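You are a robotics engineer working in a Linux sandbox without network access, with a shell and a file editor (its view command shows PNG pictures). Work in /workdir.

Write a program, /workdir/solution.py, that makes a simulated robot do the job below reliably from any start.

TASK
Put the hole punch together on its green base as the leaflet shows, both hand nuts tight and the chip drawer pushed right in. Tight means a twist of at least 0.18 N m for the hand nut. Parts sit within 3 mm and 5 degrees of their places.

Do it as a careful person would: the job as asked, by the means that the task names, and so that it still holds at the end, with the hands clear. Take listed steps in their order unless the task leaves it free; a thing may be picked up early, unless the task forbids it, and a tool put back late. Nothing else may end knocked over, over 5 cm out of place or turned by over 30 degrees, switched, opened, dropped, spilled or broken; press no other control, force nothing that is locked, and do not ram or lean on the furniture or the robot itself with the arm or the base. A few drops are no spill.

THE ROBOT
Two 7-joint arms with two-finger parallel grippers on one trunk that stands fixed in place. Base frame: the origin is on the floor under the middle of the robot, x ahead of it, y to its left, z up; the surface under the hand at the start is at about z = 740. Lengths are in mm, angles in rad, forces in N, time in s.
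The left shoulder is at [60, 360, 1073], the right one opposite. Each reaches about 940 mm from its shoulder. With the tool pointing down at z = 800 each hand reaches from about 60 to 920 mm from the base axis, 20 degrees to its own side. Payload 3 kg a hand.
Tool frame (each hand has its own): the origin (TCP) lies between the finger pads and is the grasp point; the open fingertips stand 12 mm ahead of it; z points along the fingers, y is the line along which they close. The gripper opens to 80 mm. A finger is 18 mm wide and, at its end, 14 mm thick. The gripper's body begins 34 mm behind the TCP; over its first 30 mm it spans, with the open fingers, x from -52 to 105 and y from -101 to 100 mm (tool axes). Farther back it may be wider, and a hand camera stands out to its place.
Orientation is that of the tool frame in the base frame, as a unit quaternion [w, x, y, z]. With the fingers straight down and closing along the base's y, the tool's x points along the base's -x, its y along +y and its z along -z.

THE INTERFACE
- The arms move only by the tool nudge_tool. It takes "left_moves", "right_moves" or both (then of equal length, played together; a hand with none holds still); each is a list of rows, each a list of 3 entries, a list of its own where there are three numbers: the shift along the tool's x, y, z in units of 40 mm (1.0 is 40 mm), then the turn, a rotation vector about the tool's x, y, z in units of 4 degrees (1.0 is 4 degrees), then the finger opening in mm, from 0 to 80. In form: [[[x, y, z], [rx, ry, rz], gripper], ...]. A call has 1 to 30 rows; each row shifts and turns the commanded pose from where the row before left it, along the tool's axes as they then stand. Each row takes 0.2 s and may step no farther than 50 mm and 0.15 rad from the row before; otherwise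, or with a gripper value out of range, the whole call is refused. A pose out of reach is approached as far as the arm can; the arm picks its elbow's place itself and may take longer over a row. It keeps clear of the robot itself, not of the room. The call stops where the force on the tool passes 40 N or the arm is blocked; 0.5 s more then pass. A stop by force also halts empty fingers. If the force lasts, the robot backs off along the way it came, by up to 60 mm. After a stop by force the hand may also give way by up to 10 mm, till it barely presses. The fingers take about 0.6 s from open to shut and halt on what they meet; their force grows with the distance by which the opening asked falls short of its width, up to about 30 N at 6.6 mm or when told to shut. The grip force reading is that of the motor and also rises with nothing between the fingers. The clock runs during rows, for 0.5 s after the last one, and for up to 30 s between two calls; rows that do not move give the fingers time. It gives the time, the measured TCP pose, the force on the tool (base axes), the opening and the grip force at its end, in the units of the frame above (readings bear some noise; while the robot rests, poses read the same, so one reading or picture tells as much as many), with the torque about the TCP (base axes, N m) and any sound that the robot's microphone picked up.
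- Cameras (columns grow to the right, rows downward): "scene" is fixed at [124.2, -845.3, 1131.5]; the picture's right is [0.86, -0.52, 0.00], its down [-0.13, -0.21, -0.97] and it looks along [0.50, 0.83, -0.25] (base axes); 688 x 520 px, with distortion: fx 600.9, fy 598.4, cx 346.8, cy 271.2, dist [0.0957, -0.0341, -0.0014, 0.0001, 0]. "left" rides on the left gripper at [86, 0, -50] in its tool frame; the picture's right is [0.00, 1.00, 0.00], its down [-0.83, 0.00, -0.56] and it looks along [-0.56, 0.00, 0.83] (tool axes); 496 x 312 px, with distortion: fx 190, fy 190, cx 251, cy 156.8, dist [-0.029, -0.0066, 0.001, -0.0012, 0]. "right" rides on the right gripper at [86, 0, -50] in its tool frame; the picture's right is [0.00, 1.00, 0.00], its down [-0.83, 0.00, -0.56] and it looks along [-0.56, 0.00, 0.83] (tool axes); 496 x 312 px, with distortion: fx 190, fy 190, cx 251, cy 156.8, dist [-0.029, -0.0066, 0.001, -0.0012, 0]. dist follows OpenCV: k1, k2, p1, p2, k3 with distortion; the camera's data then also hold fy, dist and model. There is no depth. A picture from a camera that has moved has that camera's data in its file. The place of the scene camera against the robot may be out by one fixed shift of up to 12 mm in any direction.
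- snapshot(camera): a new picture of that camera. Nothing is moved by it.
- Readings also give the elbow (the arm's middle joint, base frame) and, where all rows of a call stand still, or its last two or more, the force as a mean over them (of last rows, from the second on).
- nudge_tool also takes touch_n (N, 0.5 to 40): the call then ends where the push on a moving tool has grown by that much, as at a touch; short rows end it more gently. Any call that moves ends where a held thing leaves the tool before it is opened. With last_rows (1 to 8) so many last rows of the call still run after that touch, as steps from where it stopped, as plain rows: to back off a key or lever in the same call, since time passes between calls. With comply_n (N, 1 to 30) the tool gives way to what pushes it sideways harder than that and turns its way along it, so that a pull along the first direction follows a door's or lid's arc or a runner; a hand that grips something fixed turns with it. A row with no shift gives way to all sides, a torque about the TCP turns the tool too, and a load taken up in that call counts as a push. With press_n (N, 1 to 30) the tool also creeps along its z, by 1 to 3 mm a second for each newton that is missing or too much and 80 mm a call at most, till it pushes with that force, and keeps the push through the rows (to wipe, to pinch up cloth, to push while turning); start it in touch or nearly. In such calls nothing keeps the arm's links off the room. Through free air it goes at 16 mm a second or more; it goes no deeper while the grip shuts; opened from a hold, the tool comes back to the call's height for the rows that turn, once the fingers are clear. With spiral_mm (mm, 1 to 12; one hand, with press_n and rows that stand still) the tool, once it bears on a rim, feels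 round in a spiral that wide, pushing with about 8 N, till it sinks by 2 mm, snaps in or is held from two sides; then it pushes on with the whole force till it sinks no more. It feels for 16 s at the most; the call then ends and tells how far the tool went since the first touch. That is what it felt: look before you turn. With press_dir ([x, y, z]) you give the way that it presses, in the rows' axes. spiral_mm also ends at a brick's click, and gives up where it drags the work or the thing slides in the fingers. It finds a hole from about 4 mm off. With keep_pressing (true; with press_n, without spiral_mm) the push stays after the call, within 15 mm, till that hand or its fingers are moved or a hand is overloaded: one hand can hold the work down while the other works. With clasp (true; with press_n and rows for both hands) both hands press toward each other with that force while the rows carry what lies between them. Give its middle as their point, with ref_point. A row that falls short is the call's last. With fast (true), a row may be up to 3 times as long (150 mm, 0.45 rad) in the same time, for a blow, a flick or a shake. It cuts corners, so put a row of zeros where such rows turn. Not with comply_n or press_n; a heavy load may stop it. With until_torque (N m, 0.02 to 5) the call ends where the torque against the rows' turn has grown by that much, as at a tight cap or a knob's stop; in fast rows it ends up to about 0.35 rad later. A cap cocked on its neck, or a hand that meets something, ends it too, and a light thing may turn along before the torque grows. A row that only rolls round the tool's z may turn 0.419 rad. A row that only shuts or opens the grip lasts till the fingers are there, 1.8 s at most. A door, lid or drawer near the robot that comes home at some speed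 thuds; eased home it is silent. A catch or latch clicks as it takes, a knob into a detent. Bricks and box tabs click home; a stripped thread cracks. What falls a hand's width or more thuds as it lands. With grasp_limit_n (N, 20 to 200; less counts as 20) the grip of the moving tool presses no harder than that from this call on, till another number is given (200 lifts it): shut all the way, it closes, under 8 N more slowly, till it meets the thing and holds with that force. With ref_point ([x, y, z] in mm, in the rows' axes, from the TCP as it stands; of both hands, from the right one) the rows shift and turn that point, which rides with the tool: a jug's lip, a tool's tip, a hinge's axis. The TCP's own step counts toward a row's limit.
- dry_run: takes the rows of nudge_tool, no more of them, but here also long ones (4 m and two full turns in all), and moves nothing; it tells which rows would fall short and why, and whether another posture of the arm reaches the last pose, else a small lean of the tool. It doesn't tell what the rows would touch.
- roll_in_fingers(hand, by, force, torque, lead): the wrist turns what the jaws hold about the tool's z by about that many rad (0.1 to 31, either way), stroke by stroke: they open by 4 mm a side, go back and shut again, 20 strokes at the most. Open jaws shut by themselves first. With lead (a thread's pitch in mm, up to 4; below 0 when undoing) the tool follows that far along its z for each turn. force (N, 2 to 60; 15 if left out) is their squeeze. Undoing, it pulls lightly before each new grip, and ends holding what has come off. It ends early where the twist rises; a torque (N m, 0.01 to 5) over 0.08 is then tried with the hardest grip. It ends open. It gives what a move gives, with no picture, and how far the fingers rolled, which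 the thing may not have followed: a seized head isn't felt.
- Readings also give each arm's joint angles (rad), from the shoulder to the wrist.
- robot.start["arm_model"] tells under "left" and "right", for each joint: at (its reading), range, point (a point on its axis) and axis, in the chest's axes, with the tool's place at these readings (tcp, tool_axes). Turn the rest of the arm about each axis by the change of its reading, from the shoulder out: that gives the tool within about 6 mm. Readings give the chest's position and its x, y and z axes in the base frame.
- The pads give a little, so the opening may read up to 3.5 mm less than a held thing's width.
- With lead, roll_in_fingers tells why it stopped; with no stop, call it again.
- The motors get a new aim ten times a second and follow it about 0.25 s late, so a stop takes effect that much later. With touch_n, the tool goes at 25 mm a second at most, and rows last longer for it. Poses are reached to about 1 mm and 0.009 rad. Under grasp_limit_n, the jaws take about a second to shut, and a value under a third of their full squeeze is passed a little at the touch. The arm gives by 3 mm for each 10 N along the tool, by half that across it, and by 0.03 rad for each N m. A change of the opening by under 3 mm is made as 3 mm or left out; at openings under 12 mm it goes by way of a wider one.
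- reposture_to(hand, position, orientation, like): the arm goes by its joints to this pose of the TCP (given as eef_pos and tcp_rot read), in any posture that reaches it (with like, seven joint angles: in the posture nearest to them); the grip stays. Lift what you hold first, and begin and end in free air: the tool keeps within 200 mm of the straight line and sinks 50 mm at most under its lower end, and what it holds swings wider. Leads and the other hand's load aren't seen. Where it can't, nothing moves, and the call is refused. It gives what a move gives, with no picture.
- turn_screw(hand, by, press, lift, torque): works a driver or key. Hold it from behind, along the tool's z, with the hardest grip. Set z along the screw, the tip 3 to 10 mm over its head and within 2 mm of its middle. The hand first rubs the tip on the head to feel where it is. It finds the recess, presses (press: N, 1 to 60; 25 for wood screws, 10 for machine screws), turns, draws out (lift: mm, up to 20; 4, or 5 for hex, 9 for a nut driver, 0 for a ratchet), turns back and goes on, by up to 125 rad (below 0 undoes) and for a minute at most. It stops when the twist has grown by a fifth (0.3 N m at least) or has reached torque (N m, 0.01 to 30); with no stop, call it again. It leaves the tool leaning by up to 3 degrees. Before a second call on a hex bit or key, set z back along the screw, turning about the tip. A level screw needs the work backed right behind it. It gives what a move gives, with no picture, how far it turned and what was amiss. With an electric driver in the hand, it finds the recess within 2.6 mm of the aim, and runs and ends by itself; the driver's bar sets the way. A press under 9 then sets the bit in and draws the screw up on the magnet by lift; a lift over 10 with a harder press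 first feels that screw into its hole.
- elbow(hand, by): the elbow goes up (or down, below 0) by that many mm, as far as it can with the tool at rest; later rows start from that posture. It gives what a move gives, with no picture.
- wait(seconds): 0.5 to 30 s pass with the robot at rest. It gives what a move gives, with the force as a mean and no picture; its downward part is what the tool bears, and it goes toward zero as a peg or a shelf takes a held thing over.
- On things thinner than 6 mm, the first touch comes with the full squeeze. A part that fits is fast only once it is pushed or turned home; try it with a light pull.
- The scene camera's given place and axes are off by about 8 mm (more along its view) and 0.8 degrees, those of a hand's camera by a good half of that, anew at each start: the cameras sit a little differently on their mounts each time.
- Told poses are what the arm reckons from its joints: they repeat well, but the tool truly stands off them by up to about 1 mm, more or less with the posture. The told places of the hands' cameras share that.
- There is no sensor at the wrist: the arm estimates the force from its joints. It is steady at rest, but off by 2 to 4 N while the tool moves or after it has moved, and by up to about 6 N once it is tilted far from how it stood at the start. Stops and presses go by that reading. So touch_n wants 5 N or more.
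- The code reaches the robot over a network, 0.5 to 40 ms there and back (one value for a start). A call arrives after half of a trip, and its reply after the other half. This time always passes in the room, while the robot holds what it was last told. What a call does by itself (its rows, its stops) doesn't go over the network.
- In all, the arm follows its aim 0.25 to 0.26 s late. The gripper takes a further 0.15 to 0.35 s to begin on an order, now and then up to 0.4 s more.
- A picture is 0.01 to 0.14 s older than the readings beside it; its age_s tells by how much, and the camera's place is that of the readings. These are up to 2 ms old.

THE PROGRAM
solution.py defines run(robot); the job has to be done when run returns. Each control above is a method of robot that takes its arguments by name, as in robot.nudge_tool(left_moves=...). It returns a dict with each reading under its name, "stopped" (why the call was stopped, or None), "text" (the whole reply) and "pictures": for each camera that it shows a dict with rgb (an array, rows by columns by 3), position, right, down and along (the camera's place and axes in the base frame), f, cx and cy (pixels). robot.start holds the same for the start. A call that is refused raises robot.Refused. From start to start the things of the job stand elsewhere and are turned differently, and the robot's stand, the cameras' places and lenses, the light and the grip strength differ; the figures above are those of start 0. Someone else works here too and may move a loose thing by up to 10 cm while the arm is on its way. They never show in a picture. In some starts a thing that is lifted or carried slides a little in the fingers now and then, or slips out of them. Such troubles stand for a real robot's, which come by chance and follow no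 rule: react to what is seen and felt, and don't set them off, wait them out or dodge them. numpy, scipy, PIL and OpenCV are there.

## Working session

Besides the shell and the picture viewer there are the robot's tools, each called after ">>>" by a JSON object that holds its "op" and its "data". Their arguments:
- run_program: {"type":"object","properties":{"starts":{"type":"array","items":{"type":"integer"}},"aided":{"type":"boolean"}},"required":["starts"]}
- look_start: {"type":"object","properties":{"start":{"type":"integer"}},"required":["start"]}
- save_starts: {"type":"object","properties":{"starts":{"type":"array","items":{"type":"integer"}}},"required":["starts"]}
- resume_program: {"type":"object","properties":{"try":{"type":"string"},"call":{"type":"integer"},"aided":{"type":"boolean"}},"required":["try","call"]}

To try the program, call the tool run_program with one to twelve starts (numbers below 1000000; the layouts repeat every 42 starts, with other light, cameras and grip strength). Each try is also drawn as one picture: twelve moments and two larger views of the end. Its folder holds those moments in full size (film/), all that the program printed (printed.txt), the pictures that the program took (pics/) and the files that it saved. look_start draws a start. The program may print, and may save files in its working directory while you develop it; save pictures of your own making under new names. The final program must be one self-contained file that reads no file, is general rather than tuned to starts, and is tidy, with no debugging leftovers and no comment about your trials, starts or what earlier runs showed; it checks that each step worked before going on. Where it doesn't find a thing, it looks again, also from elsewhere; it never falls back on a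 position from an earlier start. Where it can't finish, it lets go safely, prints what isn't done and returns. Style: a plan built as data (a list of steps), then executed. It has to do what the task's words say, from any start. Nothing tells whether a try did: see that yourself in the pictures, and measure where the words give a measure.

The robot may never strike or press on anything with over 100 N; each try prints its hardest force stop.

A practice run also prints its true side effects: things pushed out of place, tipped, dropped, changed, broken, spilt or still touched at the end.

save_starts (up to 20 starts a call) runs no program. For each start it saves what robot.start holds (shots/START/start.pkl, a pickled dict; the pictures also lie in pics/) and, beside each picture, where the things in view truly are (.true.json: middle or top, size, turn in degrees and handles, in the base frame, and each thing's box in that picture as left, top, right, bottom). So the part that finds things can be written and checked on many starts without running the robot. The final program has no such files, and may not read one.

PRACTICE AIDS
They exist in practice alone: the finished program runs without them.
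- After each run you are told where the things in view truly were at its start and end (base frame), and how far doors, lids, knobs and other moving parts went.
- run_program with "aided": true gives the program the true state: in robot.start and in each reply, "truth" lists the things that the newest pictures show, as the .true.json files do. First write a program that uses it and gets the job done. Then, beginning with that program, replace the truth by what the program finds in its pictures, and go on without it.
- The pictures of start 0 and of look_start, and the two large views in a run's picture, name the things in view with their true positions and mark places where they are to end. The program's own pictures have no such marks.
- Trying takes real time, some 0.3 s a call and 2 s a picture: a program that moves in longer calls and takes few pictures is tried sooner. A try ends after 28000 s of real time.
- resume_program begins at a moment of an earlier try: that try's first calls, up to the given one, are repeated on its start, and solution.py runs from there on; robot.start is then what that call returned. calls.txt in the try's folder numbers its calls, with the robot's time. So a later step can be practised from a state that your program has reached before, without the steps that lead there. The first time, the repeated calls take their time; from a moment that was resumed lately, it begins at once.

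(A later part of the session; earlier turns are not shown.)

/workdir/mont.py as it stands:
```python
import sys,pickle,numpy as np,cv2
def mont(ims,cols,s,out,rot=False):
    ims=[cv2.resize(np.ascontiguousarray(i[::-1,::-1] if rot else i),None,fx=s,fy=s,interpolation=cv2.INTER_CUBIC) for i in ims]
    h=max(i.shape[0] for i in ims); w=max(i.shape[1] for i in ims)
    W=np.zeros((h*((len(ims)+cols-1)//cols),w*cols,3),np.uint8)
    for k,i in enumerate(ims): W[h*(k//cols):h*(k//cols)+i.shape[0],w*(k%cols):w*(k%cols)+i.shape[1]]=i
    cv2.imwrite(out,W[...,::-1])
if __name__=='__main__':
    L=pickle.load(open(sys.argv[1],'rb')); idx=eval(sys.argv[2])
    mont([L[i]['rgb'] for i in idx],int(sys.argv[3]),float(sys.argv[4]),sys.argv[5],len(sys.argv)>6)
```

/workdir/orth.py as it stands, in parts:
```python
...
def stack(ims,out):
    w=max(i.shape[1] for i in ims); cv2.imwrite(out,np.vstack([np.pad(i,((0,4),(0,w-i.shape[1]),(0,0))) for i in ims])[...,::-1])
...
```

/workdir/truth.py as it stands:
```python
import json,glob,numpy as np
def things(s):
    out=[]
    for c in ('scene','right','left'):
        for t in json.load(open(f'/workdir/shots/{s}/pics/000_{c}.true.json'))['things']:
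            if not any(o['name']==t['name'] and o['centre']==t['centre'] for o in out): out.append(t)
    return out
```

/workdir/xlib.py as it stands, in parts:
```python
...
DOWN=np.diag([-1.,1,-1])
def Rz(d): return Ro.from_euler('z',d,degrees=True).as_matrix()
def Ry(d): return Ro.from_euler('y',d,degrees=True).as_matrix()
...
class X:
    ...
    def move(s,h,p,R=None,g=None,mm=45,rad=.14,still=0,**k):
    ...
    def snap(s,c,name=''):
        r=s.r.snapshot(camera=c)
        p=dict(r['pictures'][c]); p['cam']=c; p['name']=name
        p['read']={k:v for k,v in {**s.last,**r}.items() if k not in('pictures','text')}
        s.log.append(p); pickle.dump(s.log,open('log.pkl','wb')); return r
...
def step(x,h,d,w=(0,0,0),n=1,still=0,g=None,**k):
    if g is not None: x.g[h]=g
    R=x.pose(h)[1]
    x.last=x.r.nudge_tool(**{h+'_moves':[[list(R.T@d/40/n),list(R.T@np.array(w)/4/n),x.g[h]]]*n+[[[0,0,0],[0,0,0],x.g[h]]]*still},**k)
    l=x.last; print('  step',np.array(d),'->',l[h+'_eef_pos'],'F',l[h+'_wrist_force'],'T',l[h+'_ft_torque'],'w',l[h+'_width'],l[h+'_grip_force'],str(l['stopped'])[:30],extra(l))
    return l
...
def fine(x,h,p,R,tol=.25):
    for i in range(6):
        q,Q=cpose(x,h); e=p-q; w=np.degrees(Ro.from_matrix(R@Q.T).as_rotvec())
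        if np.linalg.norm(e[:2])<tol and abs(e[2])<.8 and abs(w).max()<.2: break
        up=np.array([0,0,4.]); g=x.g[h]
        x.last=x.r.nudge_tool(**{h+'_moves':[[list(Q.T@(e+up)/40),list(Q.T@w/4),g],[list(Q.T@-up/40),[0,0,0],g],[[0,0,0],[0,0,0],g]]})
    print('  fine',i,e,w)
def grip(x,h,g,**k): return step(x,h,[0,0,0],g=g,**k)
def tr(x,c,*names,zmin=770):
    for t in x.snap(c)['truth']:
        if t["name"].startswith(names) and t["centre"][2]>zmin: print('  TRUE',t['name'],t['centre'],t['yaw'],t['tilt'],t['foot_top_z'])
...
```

```bash
cd /workdir && python3 - <<'E'
from truth import *
for k in range(42):
    for t in things(k):
        n=t['name']
        if (n=='return spring' and t['tilt']>0) or (n=='punch pin' and t['tilt']!=84) or (n=='hand nut' and t['tilt']>0) or (n in('press bar','chip drawer') and t['tilt']>0) or (n=='guide block' and t['tilt']>6): print(k,n,t['centre'],t['yaw'],t['tilt'],t['foot_top_z'])
E
cat > e14.py <<'E'
def run(robot):
    x=X(robot); h='right'
    for a,tx,tz in ((30,-2,8.5),(42,-4,7),(42,-1,9),(20,0,8.5)):
        x.move(h,[500,-10,900],DOWN,g=26)
        t=[t for t in x.snap(h)['truth'] if t['name']=='punch pin' and abs(t['centre'][0]-510)<40][0]; print(t)
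        yaw=t['yaw']+90; d=Rz(yaw)@[-1,0,0]
        head=np.array(t['centre'])+19.9*d; head[2]=747
        R=Rz(yaw+180)@Ry(-a)@DOWN
        p=head-R@[tx,0,tz]; print(a,p)
        x.move(h,[*p[:2],860],R); x.move(h,p+[0,0,25],R,still=1); fine(x,h,p+[0,0,25],R,.4); x.snap(h)
        step(x,h,[0,0,-25],n=3,touch_n=8); grip(x,h,0); tr(x,h,'punch',zmin=0); step(x,h,[0,0,40],n=2,still=2); tr(x,h,'punch',zmin=760)
        step(x,h,[0,0,-39],n=3,touch_n=8); grip(x,h,26);step(x,h,[0,0,60],n=2)
E
cat xlib.py e14.py > solution.py
```

```text
2 hand nut [698.0, -272.0, 754.0] 138.0 29 [737.0, 771.0]
4 punch pin [681.0, 44.0, 764.0] 173.0 13 [739.0, 790.0]
10 guide block [687.0, 335.0, 780.0] -29.0 16 [740.0, 819.0]
15 guide block [605.0, 402.0, 779.0] -2.0 14 [740.0, 819.0]
16 punch pin [513.0, -33.0, 749.0] -150.0 96 [738.0, 760.0]
17 punch pin [704.0, -151.0, 751.0] 100.0 90 [742.0, 759.0]
18 punch pin [489.0, -280.0, 749.0] 172.0 75 [735.0, 762.0]
20 guide block [681.0, 406.0, 781.0] -172.0 8 [740.0, 823.0]
24 guide block [616.0, 434.0, 782.0] 23.0 9 [740.0, 824.0]
24 punch pin [548.0, 262.0, 764.0] 131.0 13 [738.0, 790.0]
25 return spring [527.0, -237.0, 746.0] 89.0 90 [738.0, 753.0]
25 hand nut [729.0, -294.0, 752.0] -95.0 20 [740.0, 765.0]
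29 guide block [451.0, 252.0, 779.0] -19.0 13 [740.0, 818.0]
33 guide block [479.0, 282.0, 779.0] -153.0 14 [740.0, 818.0]
33 return spring [457.0, -237.0, 746.0] 93.0 90 [738.0, 753.0]
33 hand nut [589.0, -306.0, 754.0] -167.0 26 [739.0, 768.0]
34 guide block [546.0, 359.0, 780.0] -169.0 17 [740.0, 820.0]
34 return spring [643.0, -114.0, 746.0] 98.0 90 [738.0, 753.0]
36 punch pin [663.0, -231.0, 749.0] 46.0 95 [738.0, 760.0]
36 hand nut [803.0, -217.0, 754.0] -15.0 27 [739.0, 769.0]
37 guide block [647.0, 334.0, 781.0] 11.0 8 [740.0, 821.0]
38 hand nut [654.0, -161.0, 753.0] -37.0 24 [738.0, 769.0]
40 punch pin [679.0, -205.0, 749.0] 156.0 75 [735.0, 763.0]
41 guide block [552.0, 380.0, 780.0] 158.0 8 [740.0, 820.0]
```

```bash
cd /workdir && sed -i 's/Ry(-a)/Ry(a)/' e14.py && sed -i 's/for a,tx,tz in ((30,-2,8.5),(42,-4,7),(42,-1,9),(20,0,8.5))/for a,tx,tz in ((30,0,10.5),(30,-3,8.7),(42,-4,8.5),(42,-7,6),(20,-2,8))/' e14.py && python3 - <<'E'
import numpy as np
exec(open('/workdir/xlib.py').read())
for a,tx,tz in ((30,0,10.5),(30,-3,8.7),(42,-4,8.5),(42,-7,6),(20,-2,8)):
    R=Ry(a)@DOWN; print(a,747-(R@[tx,0,tz])[2], [round(747-(R@[tx,0,tz])[2]+(R@[x,0,12])[2],1) for x in(-9,9)])
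E
cat xlib.py e14.py > solution.py
```

```text
30 756.0932667397366 [np.float64(741.2), np.float64(750.2)]
30 756.0344210129247 [np.float64(741.1), np.float64(750.1)]
42 755.9932534419933 [np.float64(741.1), np.float64(753.1)]
42 756.1427831973764 [np.float64(741.2), np.float64(753.2)]
20 755.2015812529386 [np.float64(740.8), np.float64(747.0)]
```

>>> {"op": "run_program", "data": {"starts": [0], "aided": true}}

```text
start 0: the program ran to its end; ended at 99 s after 89 calls; force stops 0; side effects: none; picture: runs/019_start0/film.png
truly, at the start (base frame, mm): die plate middle [673.0, 255.0, 751.0], turned -4.0 degrees; guide block middle [654.0, 386.0, 781.0], turned 42.0 degrees; brass spacer middle [614.0, -161.0, 758.0], turned -90.0 degrees; brass spacer middle [658.0, -161.0, 758.0], turned -90.0 degrees; return spring middle [501.0, -85.0, 753.0], turned 124.0 degrees; punch pin middle [510.0, -4.0, 745.0], turned -114.0 degrees; return spring middle [801.0, -190.0, 753.0], turned 37.0 degrees; punch pin middle [752.0, 174.0, 745.0], turned 28.0 degrees; return spring middle [768.0, 191.0, 753.0], turned 27.0 degrees; punch pin middle [437.0, -35.0, 745.0], turned 93.0 degrees; return spring middle [544.0, -119.0, 753.0], turned 23.0 degrees; press bar middle [541.0, 89.0, 759.0], turned 10.0 degrees; chip drawer middle [799.0, -329.0, 748.0], turned -6.0 degrees; hand nut middle [763.0, -173.0, 756.0], turned -101.0 degrees; hand nut middle [801.0, -56.0, 748.0], turned -105.0 degrees; slat rest middle [676.0, 293.0, 744.0], turned -4.0 degrees
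truly, at the end (base frame, mm): die plate middle [673.0, 255.0, 751.0], turned -4.0 degrees; guide block middle [654.0, 386.0, 781.0], turned 42.0 degrees; brass spacer middle [614.0, -161.0, 758.0], turned -90.0 degrees; brass spacer middle [658.0, -161.0, 758.0], turned -90.0 degrees; return spring middle [501.0, -85.0, 753.0], turned 124.0 degrees; punch pin middle [512.0, -5.0, 745.0], turned -124.0 degrees; return spring middle [801.0, -190.0, 753.0], turned 37.0 degrees; punch pin middle [752.0, 174.0, 745.0], turned 28.0 degrees; return spring middle [768.0, 191.0, 753.0], turned 27.0 degrees; punch pin middle [437.0, -35.0, 745.0], turned 93.0 degrees; return spring middle [544.0, -119.0, 753.0], turned 23.0 degrees; press bar middle [541.0, 89.0, 759.0], turned 10.0 degrees; chip drawer middle [799.0, -329.0, 748.0], turned -6.0 degrees; hand nut middle [763.0, -173.0, 756.0], turned -101.0 degrees; hand nut middle [801.0, -56.0, 748.0], turned -105.0 degrees; parts board middle [680.0, -115.0, 754.0], turned -90.0 degrees
10.0, -4.0, 785.0] -117.0 84 [774.0, 796.0]
  step [  0   0 -39] -> [489.6, 5.0, 757.0] F [0.1, 0.0, 1.1] T [-0.09, 0.08, -0.05] w 12.6 29.9 None []
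  step [0 0 0] -> [489.6, 5.0, 757.0] F [0.2, 0.2, 1.0] T [-0.18, 0.17, -0.01] w 25.6 0.1 None []
  step [ 0  0 60] -> [489.3, 4.5, 817.1] F [0.9, -0.4, -1.5] T [-0.12, -0.16, -0.09] w 25.6 0.1 None []
{'name': 'punch pin', 'centre': [511.0, -4.0, 745.0], 'size': [14.0, 14.0, 49.0], 'yaw': -117.0, 'tilt': 84, 'foot_top_z': [734.0, 756.0]}
42 [494.33   4.5  756.14]
  fine 1 [-0.24 -0.15 -0.53] [ 0.07  0.02 -0.14]
  step [  0   0 -25] -> [493.9, 4.3, 755.9] F [2.0, -0.8, 1.0] T [0.11, 0.1, -0.06] w 25.6 0.0 None []
  step [0 0 0] -> [493.9, 4.3, 756.0] F [2.1, -0.5, 0.9] T [0.09, 0.08, -0.07] w 12.6 30.1 None []
  TRUE punch pin [511.0, -4.0, 745.0] -119.0 84 [734.0, 756.0]
  TRUE punch pin [752.0, 174.0, 745.0] 28.0 84 [733.0, 758.0]
  TRUE punch pin [437.0, -35.0, 745.0] 93.0 84 [736.0, 755.0]
  step [ 0  0 40] -> [494.5, 3.9, 796.7] F [2.1, 0.1, -1.2] T [-0.25, -0.02, -0.17] w 12.6 30.1 None []
  TRUE punch pin [511.0, -5.0, 786.0] -119.0 84 [775.0, 797.0]
  step [  0   0 -39] -> [494.3, 3.8, 757.9] F [2.3, 1.5, 0.5] T [-0.2, 0.1, -0.28] w 12.6 29.6 None []
  step [0 0 0] -> [494.3, 3.8, 757.9] F [2.3, 1.4, 0.7] T [-0.19, 0.11, -0.27] w 25.6 0.0 None []
  step [ 0  0 60] -> [495.1, 3.5, 818.1] F [0.9, -0.1, -2.2] T [-0.23, -0.09, -0.12] w 25.6 0.1 None []
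{'name': 'punch pin', 'centre': [511.0, -6.0, 745.0], 'size': [14.0, 14.0, 49.0], 'yaw': -120.0, 'tilt': 84, 'foot_top_z': [733.0, 758.0]}
20 [493.02   4.38 755.2 ]
  fine 5 [ 0.24 -0.09 -0.57] [-0.37 -0.07 -0.08]
  step [  0   0 -25] -> [492.8, 3.6, 754.9] F [0.8, -1.0, 1.5] T [0.02, 0.04, 0.03] w 25.6 0.0 None []
  step [0 0 0] -> [492.8, 3.6, 754.9] F [1.0, -1.0, 0.8] T [0.15, 0.19, 0.05] w 12.8 29.7 None []
  TRUE punch pin [511.0, -6.0, 745.0] -124.0 84 [733.0, 758.0]
  TRUE punch pin [752.0, 174.0, 745.0] 28.0 84 [733.0, 758.0]
  TRUE punch pin [437.0, -35.0, 745.0] 93.0 84 [736.0, 755.0]
  step [ 0  0 40] -> [492.0, 3.9, 794.3] F [1.2, 0.4, -1.0] T [-0.1, -0.02, -0.18] w 12.8 29.8 None []
  TRUE punch pin [510.0, -6.0, 785.0] -125.0 84 [772.0, 797.0]
  step [  0   0 -39] -> [491.9, 4.6, 755.9] F [1.0, -0.6, 0.5] T [-0.05, 0.2, 0.06] w 12.8 30.1 None []
  step [0 0 0] -> [492.2, 3.8, 755.9] F [1.2, -0.3, 0.6] T [-0.07, 0.08, -0.01] w 25.8 0.1 None []
  step [ 0  0 60] -> [492.2, 3.5, 816.0] F [1.3, -0.2, -2.0] T [-0.12, 0.12, -0.19] w 25.8 0.1 None []
```

```bash
cd /workdir && cat runs/019_start0/printed.txt | cut -c1-150 | grep -v fine; python3 mont.py runs/019_start0/log.pkl '[1,2,3,5,6,7,9,10,11,13,14,15]' 3 1 v/a.png
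```

```text
{'name': 'punch pin', 'centre': [510.0, -4.0, 745.0], 'size': [14.0, 14.0, 49.0], 'yaw': -114.0, 'tilt': 84, 'foot_top_z': [734.0, 756.0]}
30 [487.02   6.23 756.09]
  step [  0   0 -25] -> [486.3, 5.5, 755.9] F [-0.6, -0.9, 1.6] T [0.15, -0.05, 0.27] w 25.6 0.1 None []
  step [0 0 0] -> [486.4, 5.5, 756.0] F [-0.1, -0.2, 1.4] T [0.0, -0.06, 0.02] w 12.4 30.2 None []
  TRUE punch pin [510.0, -4.0, 745.0] -114.0 84 [734.0, 756.0]
  TRUE punch pin [752.0, 174.0, 745.0] 28.0 84 [733.0, 758.0]
  TRUE punch pin [437.0, -35.0, 745.0] 93.0 84 [736.0, 755.0]
  step [ 0  0 40] -> [486.7, 5.0, 796.3] F [1.7, 0.6, -0.7] T [-0.07, 0.15, -0.15] w 12.4 29.9 None []
  TRUE punch pin [510.0, -4.0, 786.0] -114.0 84 [775.0, 796.0]
  step [  0   0 -39] -> [486.2, 5.4, 757.4] F [-0.1, -0.5, -0.2] T [0.0, 0.13, 0.03] w 12.4 29.6 None []
  step [0 0 0] -> [486.1, 5.5, 757.3] F [0.2, -0.7, 0.0] T [0.01, 0.08, 0.06] w 26.5 0.0 None []
  step [ 0  0 60] -> [485.8, 5.2, 817.4] F [-0.3, 0.2, -1.9] T [-0.21, -0.21, -0.19] w 26.5 0.0 None []
{'name': 'punch pin', 'centre': [510.0, -4.0, 745.0], 'size': [14.0, 14.0, 49.0], 'yaw': -114.0, 'tilt': 84, 'foot_top_z': [734.0, 756.0]}
30 [490.22   4.81 756.03]
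  step [  0   0 -25] -> [489.9, 4.0, 756.0] F [1.4, 0.0, 0.4] T [-0.14, 0.05, 0.04] w 26.5 0.1 None []
  step [0 0 0] -> [490.0, 3.9, 755.5] F [1.0, -0.2, 0.5] T [-0.1, 0.1, 0.1] w 12.6 30.7 None []
  TRUE punch pin [510.0, -4.0, 745.0] -115.0 84 [734.0, 756.0]
  TRUE punch pin [752.0, 174.0, 745.0] 28.0 84 [733.0, 758.0]
  TRUE punch pin [437.0, -35.0, 745.0] 93.0 84 [736.0, 755.0]
  step [ 0  0 40] -> [490.3, 4.0, 795.7] F [0.4, -0.5, -1.2] T [0.0, -0.05, -0.2] w 12.6 29.6 None []
  TRUE punch pin [510.0, -4.0, 785.0] -115.0 84 [774.0, 796.0]
  step [  0   0 -39] -> [489.8, 3.9, 756.9] F [1.6, -0.9, 0.3] T [0.1, 0.03, 0.04] w 12.6 29.7 None []
  step [0 0 0] -> [489.7, 3.9, 756.8] F [1.4, -1.1, 0.5] T [0.13, 0.01, 0.05] w 25.6 0.1 None []
  step [ 0  0 60] -> [489.9, 4.2, 817.1] F [2.6, -0.6, -1.7] T [-0.06, 0.1, -0.19] w 25.6 0.1 None []
{'name': 'punch pin', 'centre': [510.0, -4.0, 745.0], 'size': [14.0, 14.0, 49.0], 'yaw': -115.0, 'tilt': 84, 'foot_top_z': [734.0, 756.0]}
42 [489.5    5.56 755.99]
  step [  0   0 -25] -> [489.6, 5.1, 755.3] F [0.6, 0.0, 0.8] T [-0.12, 0.13, 0.06] w 25.6 0.1 None []
  step [0 0 0] -> [489.6, 5.2, 755.4] F [0.8, 0.4, 1.0] T [-0.14, 0.14, 0.05] w 12.6 30.0 None []
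  TRUE punch pin [510.0, -4.0, 745.0] -117.0 84 [734.0, 756.0]
  TRUE punch pin [752.0, 174.0, 745.0] 28.0 84 [733.0, 758.0]
  TRUE punch pin [437.0, -35.0, 745.0] 93.0 84 [736.0, 755.0]
  step [ 0  0 40] -> [489.7, 4.9, 795.4] F [0.4, -0.8, -0.2] T [0.0, 0.01, -0.05] w 12.6 29.8 None []
  TRUE punch pin [510.0, -4.0, 785.0] -117.0 84 [774.0, 796.0]
  step [  0   0 -39] -> [489.6, 5.0, 757.0] F [0.1, 0.0, 1.1] T [-0.09, 0.08, -0.05] w 12.6 29.9 None []
  step [0 0 0] -> [489.6, 5.0, 757.0] F [0.2, 0.2, 1.0] T [-0.18, 0.17, -0.01] w 25.6 0.1 None []
  step [ 0  0 60] -> [489.3, 4.5, 817.1] F [0.9, -0.4, -1.5] T [-0.12, -0.16, -0.09] w 25.6 0.1 None []
{'name': 'punch pin', 'centre': [511.0, -4.0, 745.0], 'size': [14.0, 14.0, 49.0], 'yaw': -117.0, 'tilt': 84, 'foot_top_z': [734.0, 756.0]}
42 [494.33   4.5  756.14]
  step [  0   0 -25] -> [493.9, 4.3, 755.9] F [2.0, -0.8, 1.0] T [0.11, 0.1, -0.06] w 25.6 0.0 None []
  step [0 0 0] -> [493.9, 4.3, 756.0] F [2.1, -0.5, 0.9] T [0.09, 0.08, -0.07] w 12.6 30.1 None []
  TRUE punch pin [511.0, -4.0, 745.0] -119.0 84 [734.0, 756.0]
  TRUE punch pin [752.0, 174.0, 745.0] 28.0 84 [733.0, 758.0]
  TRUE punch pin [437.0, -35.0, 745.0] 93.0 84 [736.0, 755.0]
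  step [ 0  0 40] -> [494.5, 3.9, 796.7] F [2.1, 0.1, -1.2] T [-0.25, -0.02, -0.17] w 12.6 30.1 None []
  TRUE punch pin [511.0, -5.0, 786.0] -119.0 84 [775.0, 797.0]
  step [  0   0 -39] -> [494.3, 3.8, 757.9] F [2.3, 1.5, 0.5] T [-0.2, 0.1, -0.28] w 12.6 29.6 None []
  step [0 0 0] -> [494.3, 3.8, 757.9] F [2.3, 1.4, 0.7] T [-0.19, 0.11, -0.27] w 25.6 0.0 None []
  step [ 0  0 60] -> [495.1, 3.5, 818.1] F [0.9, -0.1, -2.2] T [-0.23, -0.09, -0.12] w 25.6 0.1 None []
{'name': 'punch pin', 'centre': [511.0, -6.0, 745.0], 'size': [14.0, 14.0, 49.0], 'yaw': -120.0, 'tilt': 84, 'foot_top_z': [733.0, 758.0]}
20 [493.02   4.38 755.2 ]
  step [  0   0 -25] -> [492.8, 3.6, 754.9] F [0.8, -1.0, 1.5] T [0.02, 0.04, 0.03] w 25.6 0.0 None []
  step [0 0 0] -> [492.8, 3.6, 754.9] F [1.0, -1.0, 0.8] T [0.15, 0.19, 0.05] w 12.8 29.7 None []
  TRUE punch pin [511.0, -6.0, 745.0] -124.0 84 [733.0, 758.0]
  TRUE punch pin [752.0, 174.0, 745.0] 28.0 84 [733.0, 758.0]
  TRUE punch pin [437.0, -35.0, 745.0] 93.0 84 [736.0, 755.0]
  step [ 0  0 40] -> [492.0, 3.9, 794.3] F [1.2, 0.4, -1.0] T [-0.1, -0.02, -0.18] w 12.8 29.8 None []
  TRUE punch pin [510.0, -6.0, 785.0] -125.0 84 [772.0, 797.0]
  step [  0   0 -39] -> [491.9, 4.6, 755.9] F [1.0, -0.6, 0.5] T [-0.05, 0.2, 0.06] w 12.8 30.1 None []
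  step [0 0 0] -> [492.2, 3.8, 755.9] F [1.2, -0.3, 0.6] T [-0.07, 0.08, -0.01] w 25.8 0.1 None []
  step [ 0  0 60] -> [492.2, 3.5, 816.0] F [1.3, -0.2, -2.0] T [-0.12, 0.12, -0.19] w 25.8 0.1 None []
```

View /workdir/v/a.png

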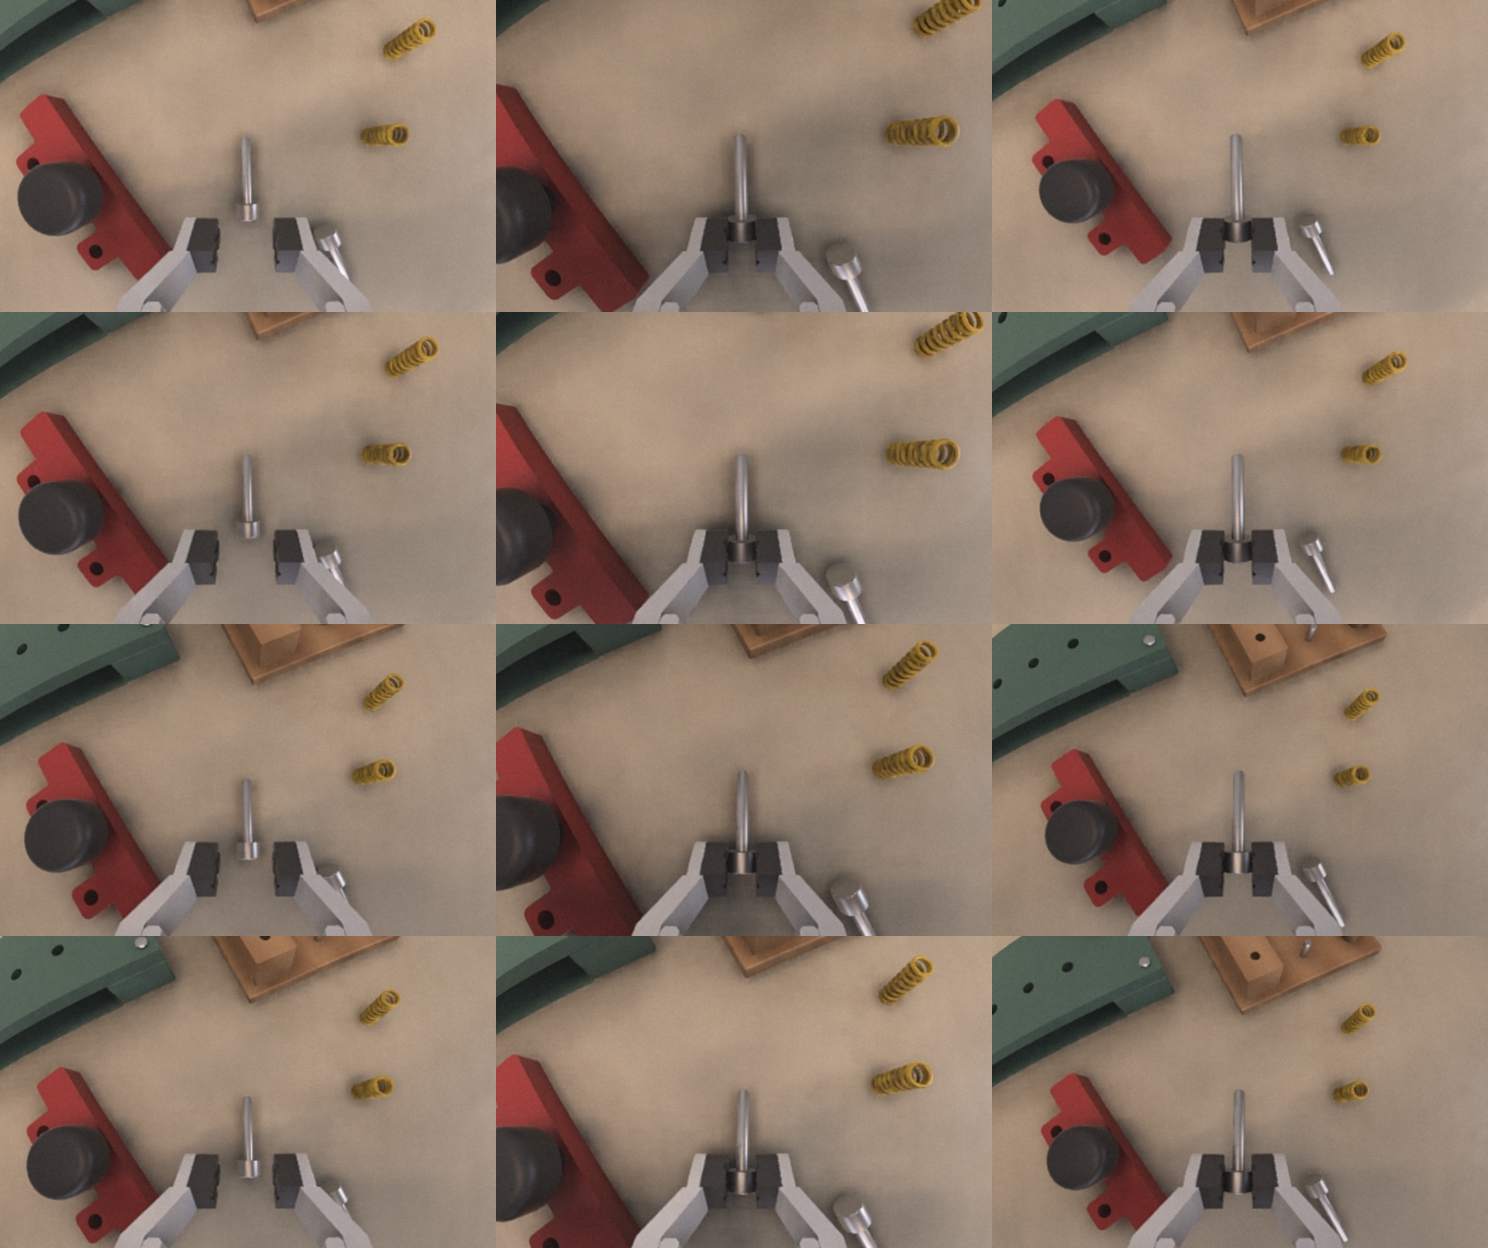

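```bash
mkdir -p /workdir/src && cd /workdir
cat > src/00_head.py <<'E'
"""Puts the four-hole punch together on its green base, in the order of the leaflet.

Lengths are in mm and angles in degrees unless named otherwise. A pose is a 4 x 4 matrix.
The frame of a part has z up as the part sits in the punch, x along the row of pins and y
toward the back of the punch.
"""
import itertools
from dataclasses import dataclass, field

import cv2
import numpy as np
from scipy import ndimage
from scipy.spatial.transform import Rotation

X, Y, Z = np.eye(3)
SIDES = ("left", "right")
TABLE = 740.0
E
cat > src/10_geometry.py <<'E'


# ---------------------------------------------------------------- poses

def shift(x=0.0, y=0.0, z=0.0):
    pose = np.eye(4)
    pose[:3, 3] = x, y, z
    return pose


def spin(axis, degrees=1.0):
    """The rotation by the vector axis * degrees."""
    pose = np.eye(4)
    pose[:3, :3] = cv2.Rodrigues(np.radians(np.asarray(axis, float) * degrees))[0]
    return pose


def placed(pose, position):
    return np.c_[pose[:, :3], [*position, 1.0]]


def inverse(pose):
    return np.linalg.inv(pose)


def apply(pose, points):
    return np.asarray(points) @ pose[:3, :3].T + pose[:3, 3]


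def unit(vectors):
    return vectors / np.maximum(np.linalg.norm(vectors, axis=-1, keepdims=True), 1e-9)


def turn_vector(pose):
    return Rotation.from_matrix(pose[..., :3, :3]).as_rotvec(degrees=True)


def angle_between(a, b):
    return np.degrees(np.arccos(np.clip(unit(a) @ unit(b), -1, 1)))


def distance(a, b):
    return np.linalg.norm(a[:3, 3] - b[:3, 3])


def bearing(vector):
    return np.degrees(np.arctan2(vector[1], vector[0]))


def wrapped(degrees):
    return (degrees + 180) % 360 - 180


def swing(start, end):
    """The shortest rotation that takes one direction to another."""
    axis = np.cross(start, end)
    return spin(unit(axis) if np.linalg.norm(axis) > 1e-9 else X, angle_between(start, end))


DOWN = spin(Y, 180)
E
cat > src/20_arm.py <<'E'


# ---------------------------------------------------------------- arms

class Kinematics:
    """Forward and inverse kinematics of one arm, for many postures at once."""

    def __init__(self, model, chest):
        self.rest = np.array(model["at"])
        self.low, self.high = np.array(model["range"]).T
        self.points = apply(chest, model["point"])
        self.axes = unit(np.array(model["axis"]) @ chest[:3, :3].T)
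        self.skews = np.array([np.cross(np.eye(3), axis) for axis in self.axes])
        self.tool = chest @ pose_of(model["tcp"], model["tool_axes"])
        self.shoulder = self.points[0]

    def forward(self, joints):
        """The tool's poses, and a point on and the direction of each joint's axis."""
        angles = (joints - self.rest)[..., None, None]
        turns = np.eye(3) + np.sin(angles) * self.skews + (1 - np.cos(angles)) * (self.skews @ self.skews)
        links = np.tile(np.eye(4), (len(joints), 7, 1, 1))
        links[..., :3, :3] = turns
        links[..., :3, 3] = self.points - (turns @ self.points[..., None])[..., 0]
        for i in range(1, 7):
            links[:, i] = links[:, i - 1] @ links[:, i]
        rotations = links[..., :3, :3]
        points = (rotations @ self.points[..., None])[..., 0] + links[..., :3, 3]
        return links[:, 6] @ self.tool, points, (rotations @ self.axes[..., None])[..., 0]

    def converge(self, targets, joints, steps, upright=0.0):
        """Damped least squares; 'upright' draws the elbow into the arm's vertical plane."""
        for step in range(steps + 1):
            tools, points, axes = self.forward(joints)
            offset = (targets[:, :3, 3] - tools[:, :3, 3]) / 400
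            twist = np.radians(turn_vector(targets[:, :3, :3] @ tools[:, :3, :3].transpose(0, 2, 1)))
            error = np.c_[offset, twist]
            if step == steps:
                break
            jacobian = np.concatenate([np.cross(axes, tools[:, None, :3, 3] - points) / 400, axes], axis=2)
            solver = jacobian @ np.linalg.inv(jacobian.transpose(0, 2, 1) @ jacobian + 4e-4 * np.eye(6))
            change = (solver @ error[..., None])[..., 0]
            if upright and step < steps - 6:
                pull = -upright * joints * [0, 0, 1, 0, 0.5, 0, 0]
                change += pull - (solver @ (pull[:, None] @ jacobian).transpose(0, 2, 1))[..., 0]
            change /= np.maximum(1, np.abs(change).max(axis=1, keepdims=True) / 0.4)
            joints = np.clip(joints + change, self.low, self.high)
        return joints, np.linalg.norm(error, axis=1) < 0.003

    def postures(self, targets):
        """Elbow-up postures for these poses, and how much room each leaves at the joints."""
        seeds = np.tile(self.rest, (len(targets), 1))
        sweep = [bearing(t[:3, 3] - self.shoulder) - bearing(self.tool[:3, 3] - self.shoulder) for t in targets]
        roll = [heading(t) - heading(self.tool) - s for t, s in zip(targets, sweep)]
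        seeds[:, 0] += np.radians(sweep) * np.sign(self.axes[0, 2])
        seeds[:, 6] += np.radians(roll) * np.sign(self.axes[6, 2])
        middle = (self.low[6] + self.high[6]) / 2
        seeds[:, 6] = middle + np.radians(wrapped(np.degrees(seeds[:, 6] - middle)))
        joints, reached = self.converge(targets, np.clip(seeds, self.low, self.high), 24, upright=0.3)
        return joints, np.where(reached, self.room(joints), -1.0)

    def room(self, joints):
        """The least angle in rad to a joint's end or to the stretched elbow."""
        ends = np.minimum(joints - self.low, self.high - joints).min(axis=1)
        return np.minimum(ends, joints[:, 3] - 0.55)

    def track(self, joints, path):
        """The postures that the arm passes along a path, or None where it would fall short."""
        passed = [np.array([joints])]
        for pose in path:
            joints, reached = self.converge(pose[None], passed[-1], 4)
            if not reached[0]:
                return None
            passed.append(joints)
        return np.concatenate(passed[1:])


def pose_of(position, axes):
    pose = shift(*position)
    pose[:3, :3] = Rotation.from_matrix(np.transpose(axes)).as_matrix()
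    return pose


def heading(tool):
    """The tool's turn about the vertical, counted from DOWN, with its lean taken out."""
    return bearing((swing(tool[:3, 2], -Z) @ tool)[:3, 0] * -1)


def interpolate(start, end, stride, winding=0):
    """Poses on the straight way from start to end; winding adds whole turns about the vertical."""
    leans = [turn_vector(swing(-Z, pose[:3, 2])) for pose in (start, end)]
    roll = wrapped(heading(end) - heading(start)) + 360 * winding
    turning = np.hypot(roll, np.linalg.norm(leans[1] - leans[0]))
    count = int(max(1, np.ceil(distance(start, end) / stride), np.ceil(turning / 7.0)))
    return [placed(spin(leans[0] + t * (leans[1] - leans[0])) @ spin(Z, heading(start) + t * roll) @ DOWN,
                   start[:3, 3] + t * (end[:3, 3] - start[:3, 3])) for t in np.arange(1, count + 1) / count]
E
cat > src/30_camera.py <<'E'


# ---------------------------------------------------------------- pictures

CAMERA = pose_of([86, 0, -50], [[0, 1, 0], [-0.8264, 0, -0.5631], [-0.5631, 0, 0.8264]])


class View:
    """One picture of a hand camera, with the pose of the tool that took it."""

    def __init__(self, picture, hand):
        self.hand, self.width = hand, hand.width
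        self.rgb = picture["rgb"]
        self.tool = pose_of(picture["position"], [picture[k] for k in ("right", "down", "along")]) @ inverse(CAMERA)
        self.lens = np.array([[picture["f"], 0, picture["cx"]],
                              [0, picture.get("fy", picture["f"]), picture["cy"]], [0, 0, 1]])
        self.distortion = np.array(picture["dist"], float)

    @property
    def camera(self):
        return self.tool @ self.hand.mount

    def project(self, points):
        """The pixels of points in the base frame, and which of them are in the picture."""
        local = apply(inverse(self.camera), points)
        depth = np.maximum(local[..., 2], 1e-3)
        x, y = local[..., 0] / depth, local[..., 1] / depth
        k1, k2, p1, p2 = self.distortion[:4]
        r2 = np.minimum(x * x + y * y, 4.0)
        radial = 1 + k1 * r2 + k2 * r2 * r2
        column = self.lens[0, 0] * (x * radial + 2 * p1 * x * y + p2 * (r2 + 2 * x * x)) + self.lens[0, 2]
        row = self.lens[1, 1] * (y * radial + 2 * p2 * x * y + p1 * (r2 + 2 * y * y)) + self.lens[1, 2]
        rows, columns = self.rgb.shape[:2]
        inside = (r2 < 4) & (column > 3) & (column < columns - 4) & (row > 3) & (row < rows - 4)
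        return np.stack([column, row], axis=-1), inside

    def rays(self, pixels):
        flat = cv2.undistortPoints(np.reshape(pixels, (-1, 1, 2)).astype(float), self.lens, self.distortion)[:, 0]
        return unit(np.c_[flat, np.ones(len(flat))] @ self.camera[:3, :3].T)

    def at_height(self, pixels, height):
        rays, eye = self.rays(pixels), self.camera[:3, 3]
        return eye + rays * ((height - eye[2]) / np.minimum(rays[:, 2], -1e-3))[:, None]
E
cat > dev.py <<'E'
import glob,pickle,numpy as np,cv2,time,types
np.set_printoptions(precision=2,suppress=True,linewidth=220)
def load(upto='99'):
    m=types.ModuleType('sol'); import sys; sys.modules['sol']=m
    src=''.join(open(f).read() for f in sorted(glob.glob('/workdir/src/*.py')) if f.split('/')[-1][:2]<=upto)
    open('/workdir/_sol.py','w').write(src)
    exec(compile(src,'/workdir/_sol.py','exec'),m.__dict__); return m
def tile(ims,cols,out,s=1):
    ims=[cv2.resize(np.ascontiguousarray(i if i.ndim==3 else np.dstack([i]*3)),None,fx=s,fy=s,interpolation=cv2.INTER_CUBIC if s>1 else cv2.INTER_AREA) for i in ims]
    h=max(i.shape[0] for i in ims)+2; w=max(i.shape[1] for i in ims)+2
    W=np.zeros((h*((len(ims)+cols-1)//cols),w*cols,3),np.uint8)
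    for k,i in enumerate(ims): W[h*(k//cols):h*(k//cols)+i.shape[0],w*(k%cols):w*(k%cols)+i.shape[1]]=i
    cv2.imwrite(out,W[...,::-1])
E
cat > t.py <<'E'
from dev import *
S=load(); globals().update({k:v for k,v in S.__dict__.items() if k[0]!='_'})
s=pickle.load(open('shots/0/start.pkl','rb')); print({k:v for k,v in s['pictures']['left'].items() if k!='rgb'})
K=Kinematics(s['arm_model']['right'],pose_of(s['chest position'],s['chest axes']))
L=pickle.load(open('runs/018_start0/log.pkl','rb'))
q=np.array(s['right_joint angles']); cur=K.tool
for p,R,l in L:
    T=shift(*p); T[:3,:3]=R
    t=time.time(); tr=K.track(q,interpolate(cur,T,45)); t1=time.time(); j,r=K.postures(T[None]); 
    q=np.array(l['right_joint angles']); cur=T
    print(p,q,None if tr is None else tr[-1],j[0],r,K.forward(q[None])[0][0,:3,3]-l['right_eef_pos'])
print(t1-t,time.time()-t1); t=time.time(); K.postures(np.array([T]*300)); print(time.time()-t)
ims=[]
for k in range(42):
    s=pickle.load(open(f'shots/{k}/start.pkl','rb')); H=types.SimpleNamespace(mount=CAMERA,width=80); P=[]
    V=[View(s['pictures'][c],H) for c in SIDES]
    for v in V:
        g=np.log(v.rgb.astype(np.float32)+8); m=((g[...,1]-g[...,0]>.1)&(g[...,1]-g[...,2]>0.02)).astype(np.uint8)
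        n,lab,st,c=cv2.connectedComponentsWithStats(m)
        if n>1:
            i=1+st[1:,4].argmax(); P.append((st[i,4],np.median(v.at_height(np.argwhere(lab==i)[:,::-1],762),0),v))
    _,c,v=max(P,key=lambda a:a[0]); print(k,[(a,b[:2].round()) for a,b,_ in P],end='; ')
    x,y=np.meshgrid(c[0]-np.arange(-350,250,3.),c[1]-np.arange(-450,450,3.),indexing='ij')
    uv=v.project(np.dstack([x,y,x*0+740]))[0].astype(np.float32); im=cv2.remap(v.rgb,uv[...,0],uv[...,1],1)
    im[(350-180)//3]=(255,0,0); ims.append(im)
tile(ims,6,'v/a.png')
E
python3 t.py
```

```text
{'position': array([ 441.2,  251.9, 1144.9]), 'right': array([-0.,  1.,  0.]), 'down': array([ 0.83, -0.  ,  0.56]), 'along': array([ 0.56,  0.  , -0.83]), 'f': 190.0, 'cx': 251.0, 'cy': 156.8, 'fy': 190.0, 'dist': array([-0.03, -0.01,  0.  , -0.  ,  0.  ]), 'model': 'radial', 'age_s': 0.026}
[500, -200, 900] [ 0.22  0.06  0.13  2.5  -0.02  0.58  0.36] [ 0.22  0.06  0.13  2.5  -0.01  0.58  0.36] [ 0.34  0.06  0.01  2.5  -0.    0.58  0.35] [0.53] [ 0.67 -0.38  0.33]
[700, 0, 900] [ 0.41  0.77  0.14  1.37 -0.12  1.01  0.58] [ 0.4   0.77  0.15  1.37 -0.12  1.01  0.58] [ 0.51  0.76  0.01  1.37 -0.    1.    0.51] [0.82] [ 0.05 -0.28  0.08]
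[700, 0, 900] [ 0.59  0.77 -0.1   1.38  0.09  1.    1.86] [ 0.59  0.77 -0.1   1.37  0.08  1.    1.87] [ 0.51  0.76  0.01  1.37 -0.    1.    1.91] [0.17] [ 0.25 -1.04 -0.25]
[700, 0, 900] [ 1.18  0.79 -0.77  1.78 -1.16  0.21  2.02] [ 1.24  0.84 -0.85  1.79 -1.02  0.17  1.94] [ 0.86  0.67 -0.36  1.75 -1.45  0.42  2.08] [-1.] [ 0.42 -0.7   0.32]
[500, 0, 900] [ 2.06  0.89 -1.3   2.39 -0.69  0.06  1.94] None [ 0.84  0.28 -0.03  2.29 -1.65  0.74  2.08] [-1.] [-0.1  -0.53  0.51]
[500, 0, 900] [ 2.19  1.39 -1.4   2.47  2.58  1.08 -1.53] None [ 0.99  0.27 -0.29  2.29  2.66  0.39 -2.73] [0.2] [-0.03  0.34  0.58]
[500, 0, 900] [ 2.13  1.45 -1.38  2.02  0.58  0.98  1.42] [ 2.17  1.73 -1.49  1.99  0.87  1.14  1.25] [ 1.39  0.52 -0.5   2.   -0.78  1.08  2.08] [-1.] [ 0.06 -0.72 -0.31]
[500, 0, 900] [ 1.74  0.64 -1.1   2.1   0.76  0.88  0.18] [ 1.75  0.65 -1.12  2.1   0.78  0.89  0.17] [ 0.68  0.3   0.01  2.15 -0.    0.69  0.69] [0.89] [-0.2   0.34 -0.26]
[500, -400, 900] [ 1.69  0.02 -1.78  2.59  0.05  0.56 -1.71] [ 1.71  0.02 -1.79  2.59  0.04  0.56 -1.69] [-0.1  -0.    0.01  2.59  0.    0.56 -1.66] [0.45] [0.09 0.57 0.03]
[500, -400, 900] [ 1.7   0.02 -1.78  2.59  0.03  0.56 -3.25] [ 1.77  0.02 -1.85  2.59  0.03  0.56 -3.25] [-0.1  -0.    0.01  2.59  0.    0.56 -3.23] [0.42] [0.27 0.08 0.43]
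[500, -200, 900] [ 2.07 -0.23 -1.82  2.56  0.63  0.48 -1.9 ] [ 2.06 -0.23 -1.82  2.55  0.63  0.49 -1.9 ] [ 0.23  0.06  0.02  2.52  0.94  0.64 -2.11] [0.52] [ 0.47 -0.25  0.43]
[500, -200, 900] [ 2.44 -0.56 -2.09  2.1  -0.3   1.28 -2.58] [ 2.45 -0.55 -2.1   2.1  -0.29  1.27 -2.58] [ 0.27  0.3   0.02  2.11  0.15  1.24 -2.93] [0.72] [0.   0.46 0.5 ]
[500, -200, 900] [ 2.45 -0.11 -2.12  2.5  -0.18  0.59 -0.04] [ 2.71 -0.08 -2.38  2.5  -0.11  0.58 -0.1 ] [ 0.34  0.06  0.01  2.5  -0.    0.58 -0.17] [0.53] [ 0.12 -0.38  0.59]
[350, -100, 900] [ 2.7   0.4  -1.85  2.72  0.67  0.64  0.26] [ 2.77  0.32 -1.95  2.73  0.55  0.61  0.34] [ 0.72 -0.14  0.01  2.76  0.    0.53  0.73] [0.28] [-0.18 -0.32 -0.04]
[500, -200, 900] [ 1.63  0.24 -1.25  2.48  0.39  0.64  0.07] [ 1.57  0.18 -1.19  2.5   0.29  0.6   0.14] [ 0.34  0.06  0.01  2.5  -0.    0.58  0.35] [0.53] [0.08 0.09 0.32]
0.007983684539794922 0.007302522659301758
0.1324295997619629
0 [(np.int32(2675), array([668., 100.])), (np.int32(2763), array([670.,  99.]))]; 1 [(np.int32(4978), array([671.,  93.])), (np.int32(3197), array([663.,  85.]))]; 2 [(np.int32(3372), array([666.,  -5.])), (np.int32(2984), array([672.,  18.]))]; 3 [(np.int32(3275), array([619.,  91.])), (np.int32(3889), array([633.,  91.]))]; 4 [(np.int32(1574), array([731., -66.])), (np.int32(2889), array([719., -60.]))]; 5 [(np.int32(2913), array([667.,  18.])), (np.int32(1854), array([665.,  33.]))]; 6 [(np.int32(4105), array([575.,  46.])), (np.int32(6320), array([576.,  34.]))]; 7 [(np.int32(3387), array([625., 137.])), (np.int32(4628), array([625., 150.]))]; 8 [(np.int32(4704), array([624.,  46.])), (np.int32(4003), array([627.,  59.]))]; 9 [(np.int32(4475), array([669.,  47.])), (np.int32(2433), array([670.,  49.]))]; 10 [(np.int32(7), array([539., -16.])), (np.int32(4331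), array([573.,  41.]))]; 11 [(np.int32(2387), array([634.,   6.])), (np.int32(2978), array([627.,  43.]))]; 12 [(np.int32(2906), array([669.,   6.])), (np.int32(3652), array([674.,   5.]))]; 13 [(np.int32(5173), array([634.,   1.])), (np.int32(3584), array([624., -12.]))]; 14 [(np.int32(4535), array([571., -16.])), (np.int32(5811), array([576., -22.]))]; 15 [(np.int32(3373), array([675.,  97.])), (np.int32(3127), array([667.,  99.]))]; 16 [(np.int32(6174), array([574.,  94.])), (np.int32(4326), array([580.,  90.]))]; 17 [(np.int32(4023), array([622.,  99.])), (np.int32(3024), array([621., 103.]))]; 18 [(np.int32(3748), array([577.,  47.])), (np.int32(3410), array([569.,  44.]))]; 19 [(np.int32(3220), array([680.,  53.])), (np.int32(4311), array([668.,  39.]))]; 20 [(np.int32(3213), array([679.,  86.])), (np.int32(4331), array([672.,  99.]))]; 21 [(np.int32(3391), array([571., -50.])), (np.int32(3445), array([583., -45.]))]; 22 [(np.int32(5066), array([576., 105.])), (np.int32(4485), array([572.,  91.]))]; 23 [(np.int32(4162), array([575.,  44.])), (np.int32(3409), array([574.,  56.]))]; 24 [(np.int32(6593), array([570., 147.])), (np.int32(4079), array([578., 147.]))]; 25 [(np.int32(3980), array([623., -53.])), (np.int32(4676), array([622., -55.]))]; 26 [(np.int32(4996), array([573.,  -2.])), (np.int32(4041), array([571.,  -4.]))]; 27 [(np.int32(4499), array([583.,  69.])), (np.int32(3257), array([572., 104.]))]; 28 [(np.int32(4557), array([620.,  52.])), (np.int32(2612), array([619.,  36.]))]; 29 [(np.int32(7177), array([574., -60.])), (np.int32(3077), array([575., -53.]))]; 30 [(np.int32(4674), array([577.,  48.])), (np.int32(4551), array([572.,  39.]))]; 31 [(np.int32(4090), array([577., -55.])), (np.int32(5552), array([575., -53.]))]; 32 [(np.int32(332), array([561.,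  59.])), (np.int32(6445), array([573., 142.]))]; 33 [(np.int32(5052), array([580.,   3.])), (np.int32(4227), array([574.,  -3.]))]; 34 [(np.int32(3051), array([620.,  51.])), (np.int32(4000), array([628.,  51.]))]; 35 [(np.int32(1936), array([630., -66.])), (np.int32(3455), array([625., -57.]))]; 36 [(np.int32(2489), array([676.,  30.])), (np.int32(2991), array([678.,  30.]))]; 37 [(np.int32(3450), array([571.,  28.])), (np.int32(1728), array([561.,  46.]))]; 38 [(np.int32(5350), array([578.,  97.])), (np.int32(4269), array([578.,  89.]))]; 39 [(np.int32(4668), array([574., 101.])), (np.int32(5636), array([574.,  88.]))]; 40 [(np.int32(3155), array([675.,  93.])), (np.int32(2958), array([680.,  89.]))]; 41 [(np.int32(2303), array([665.,  97.])), (np.int32(2103), array([670., 136.]))]; 
```

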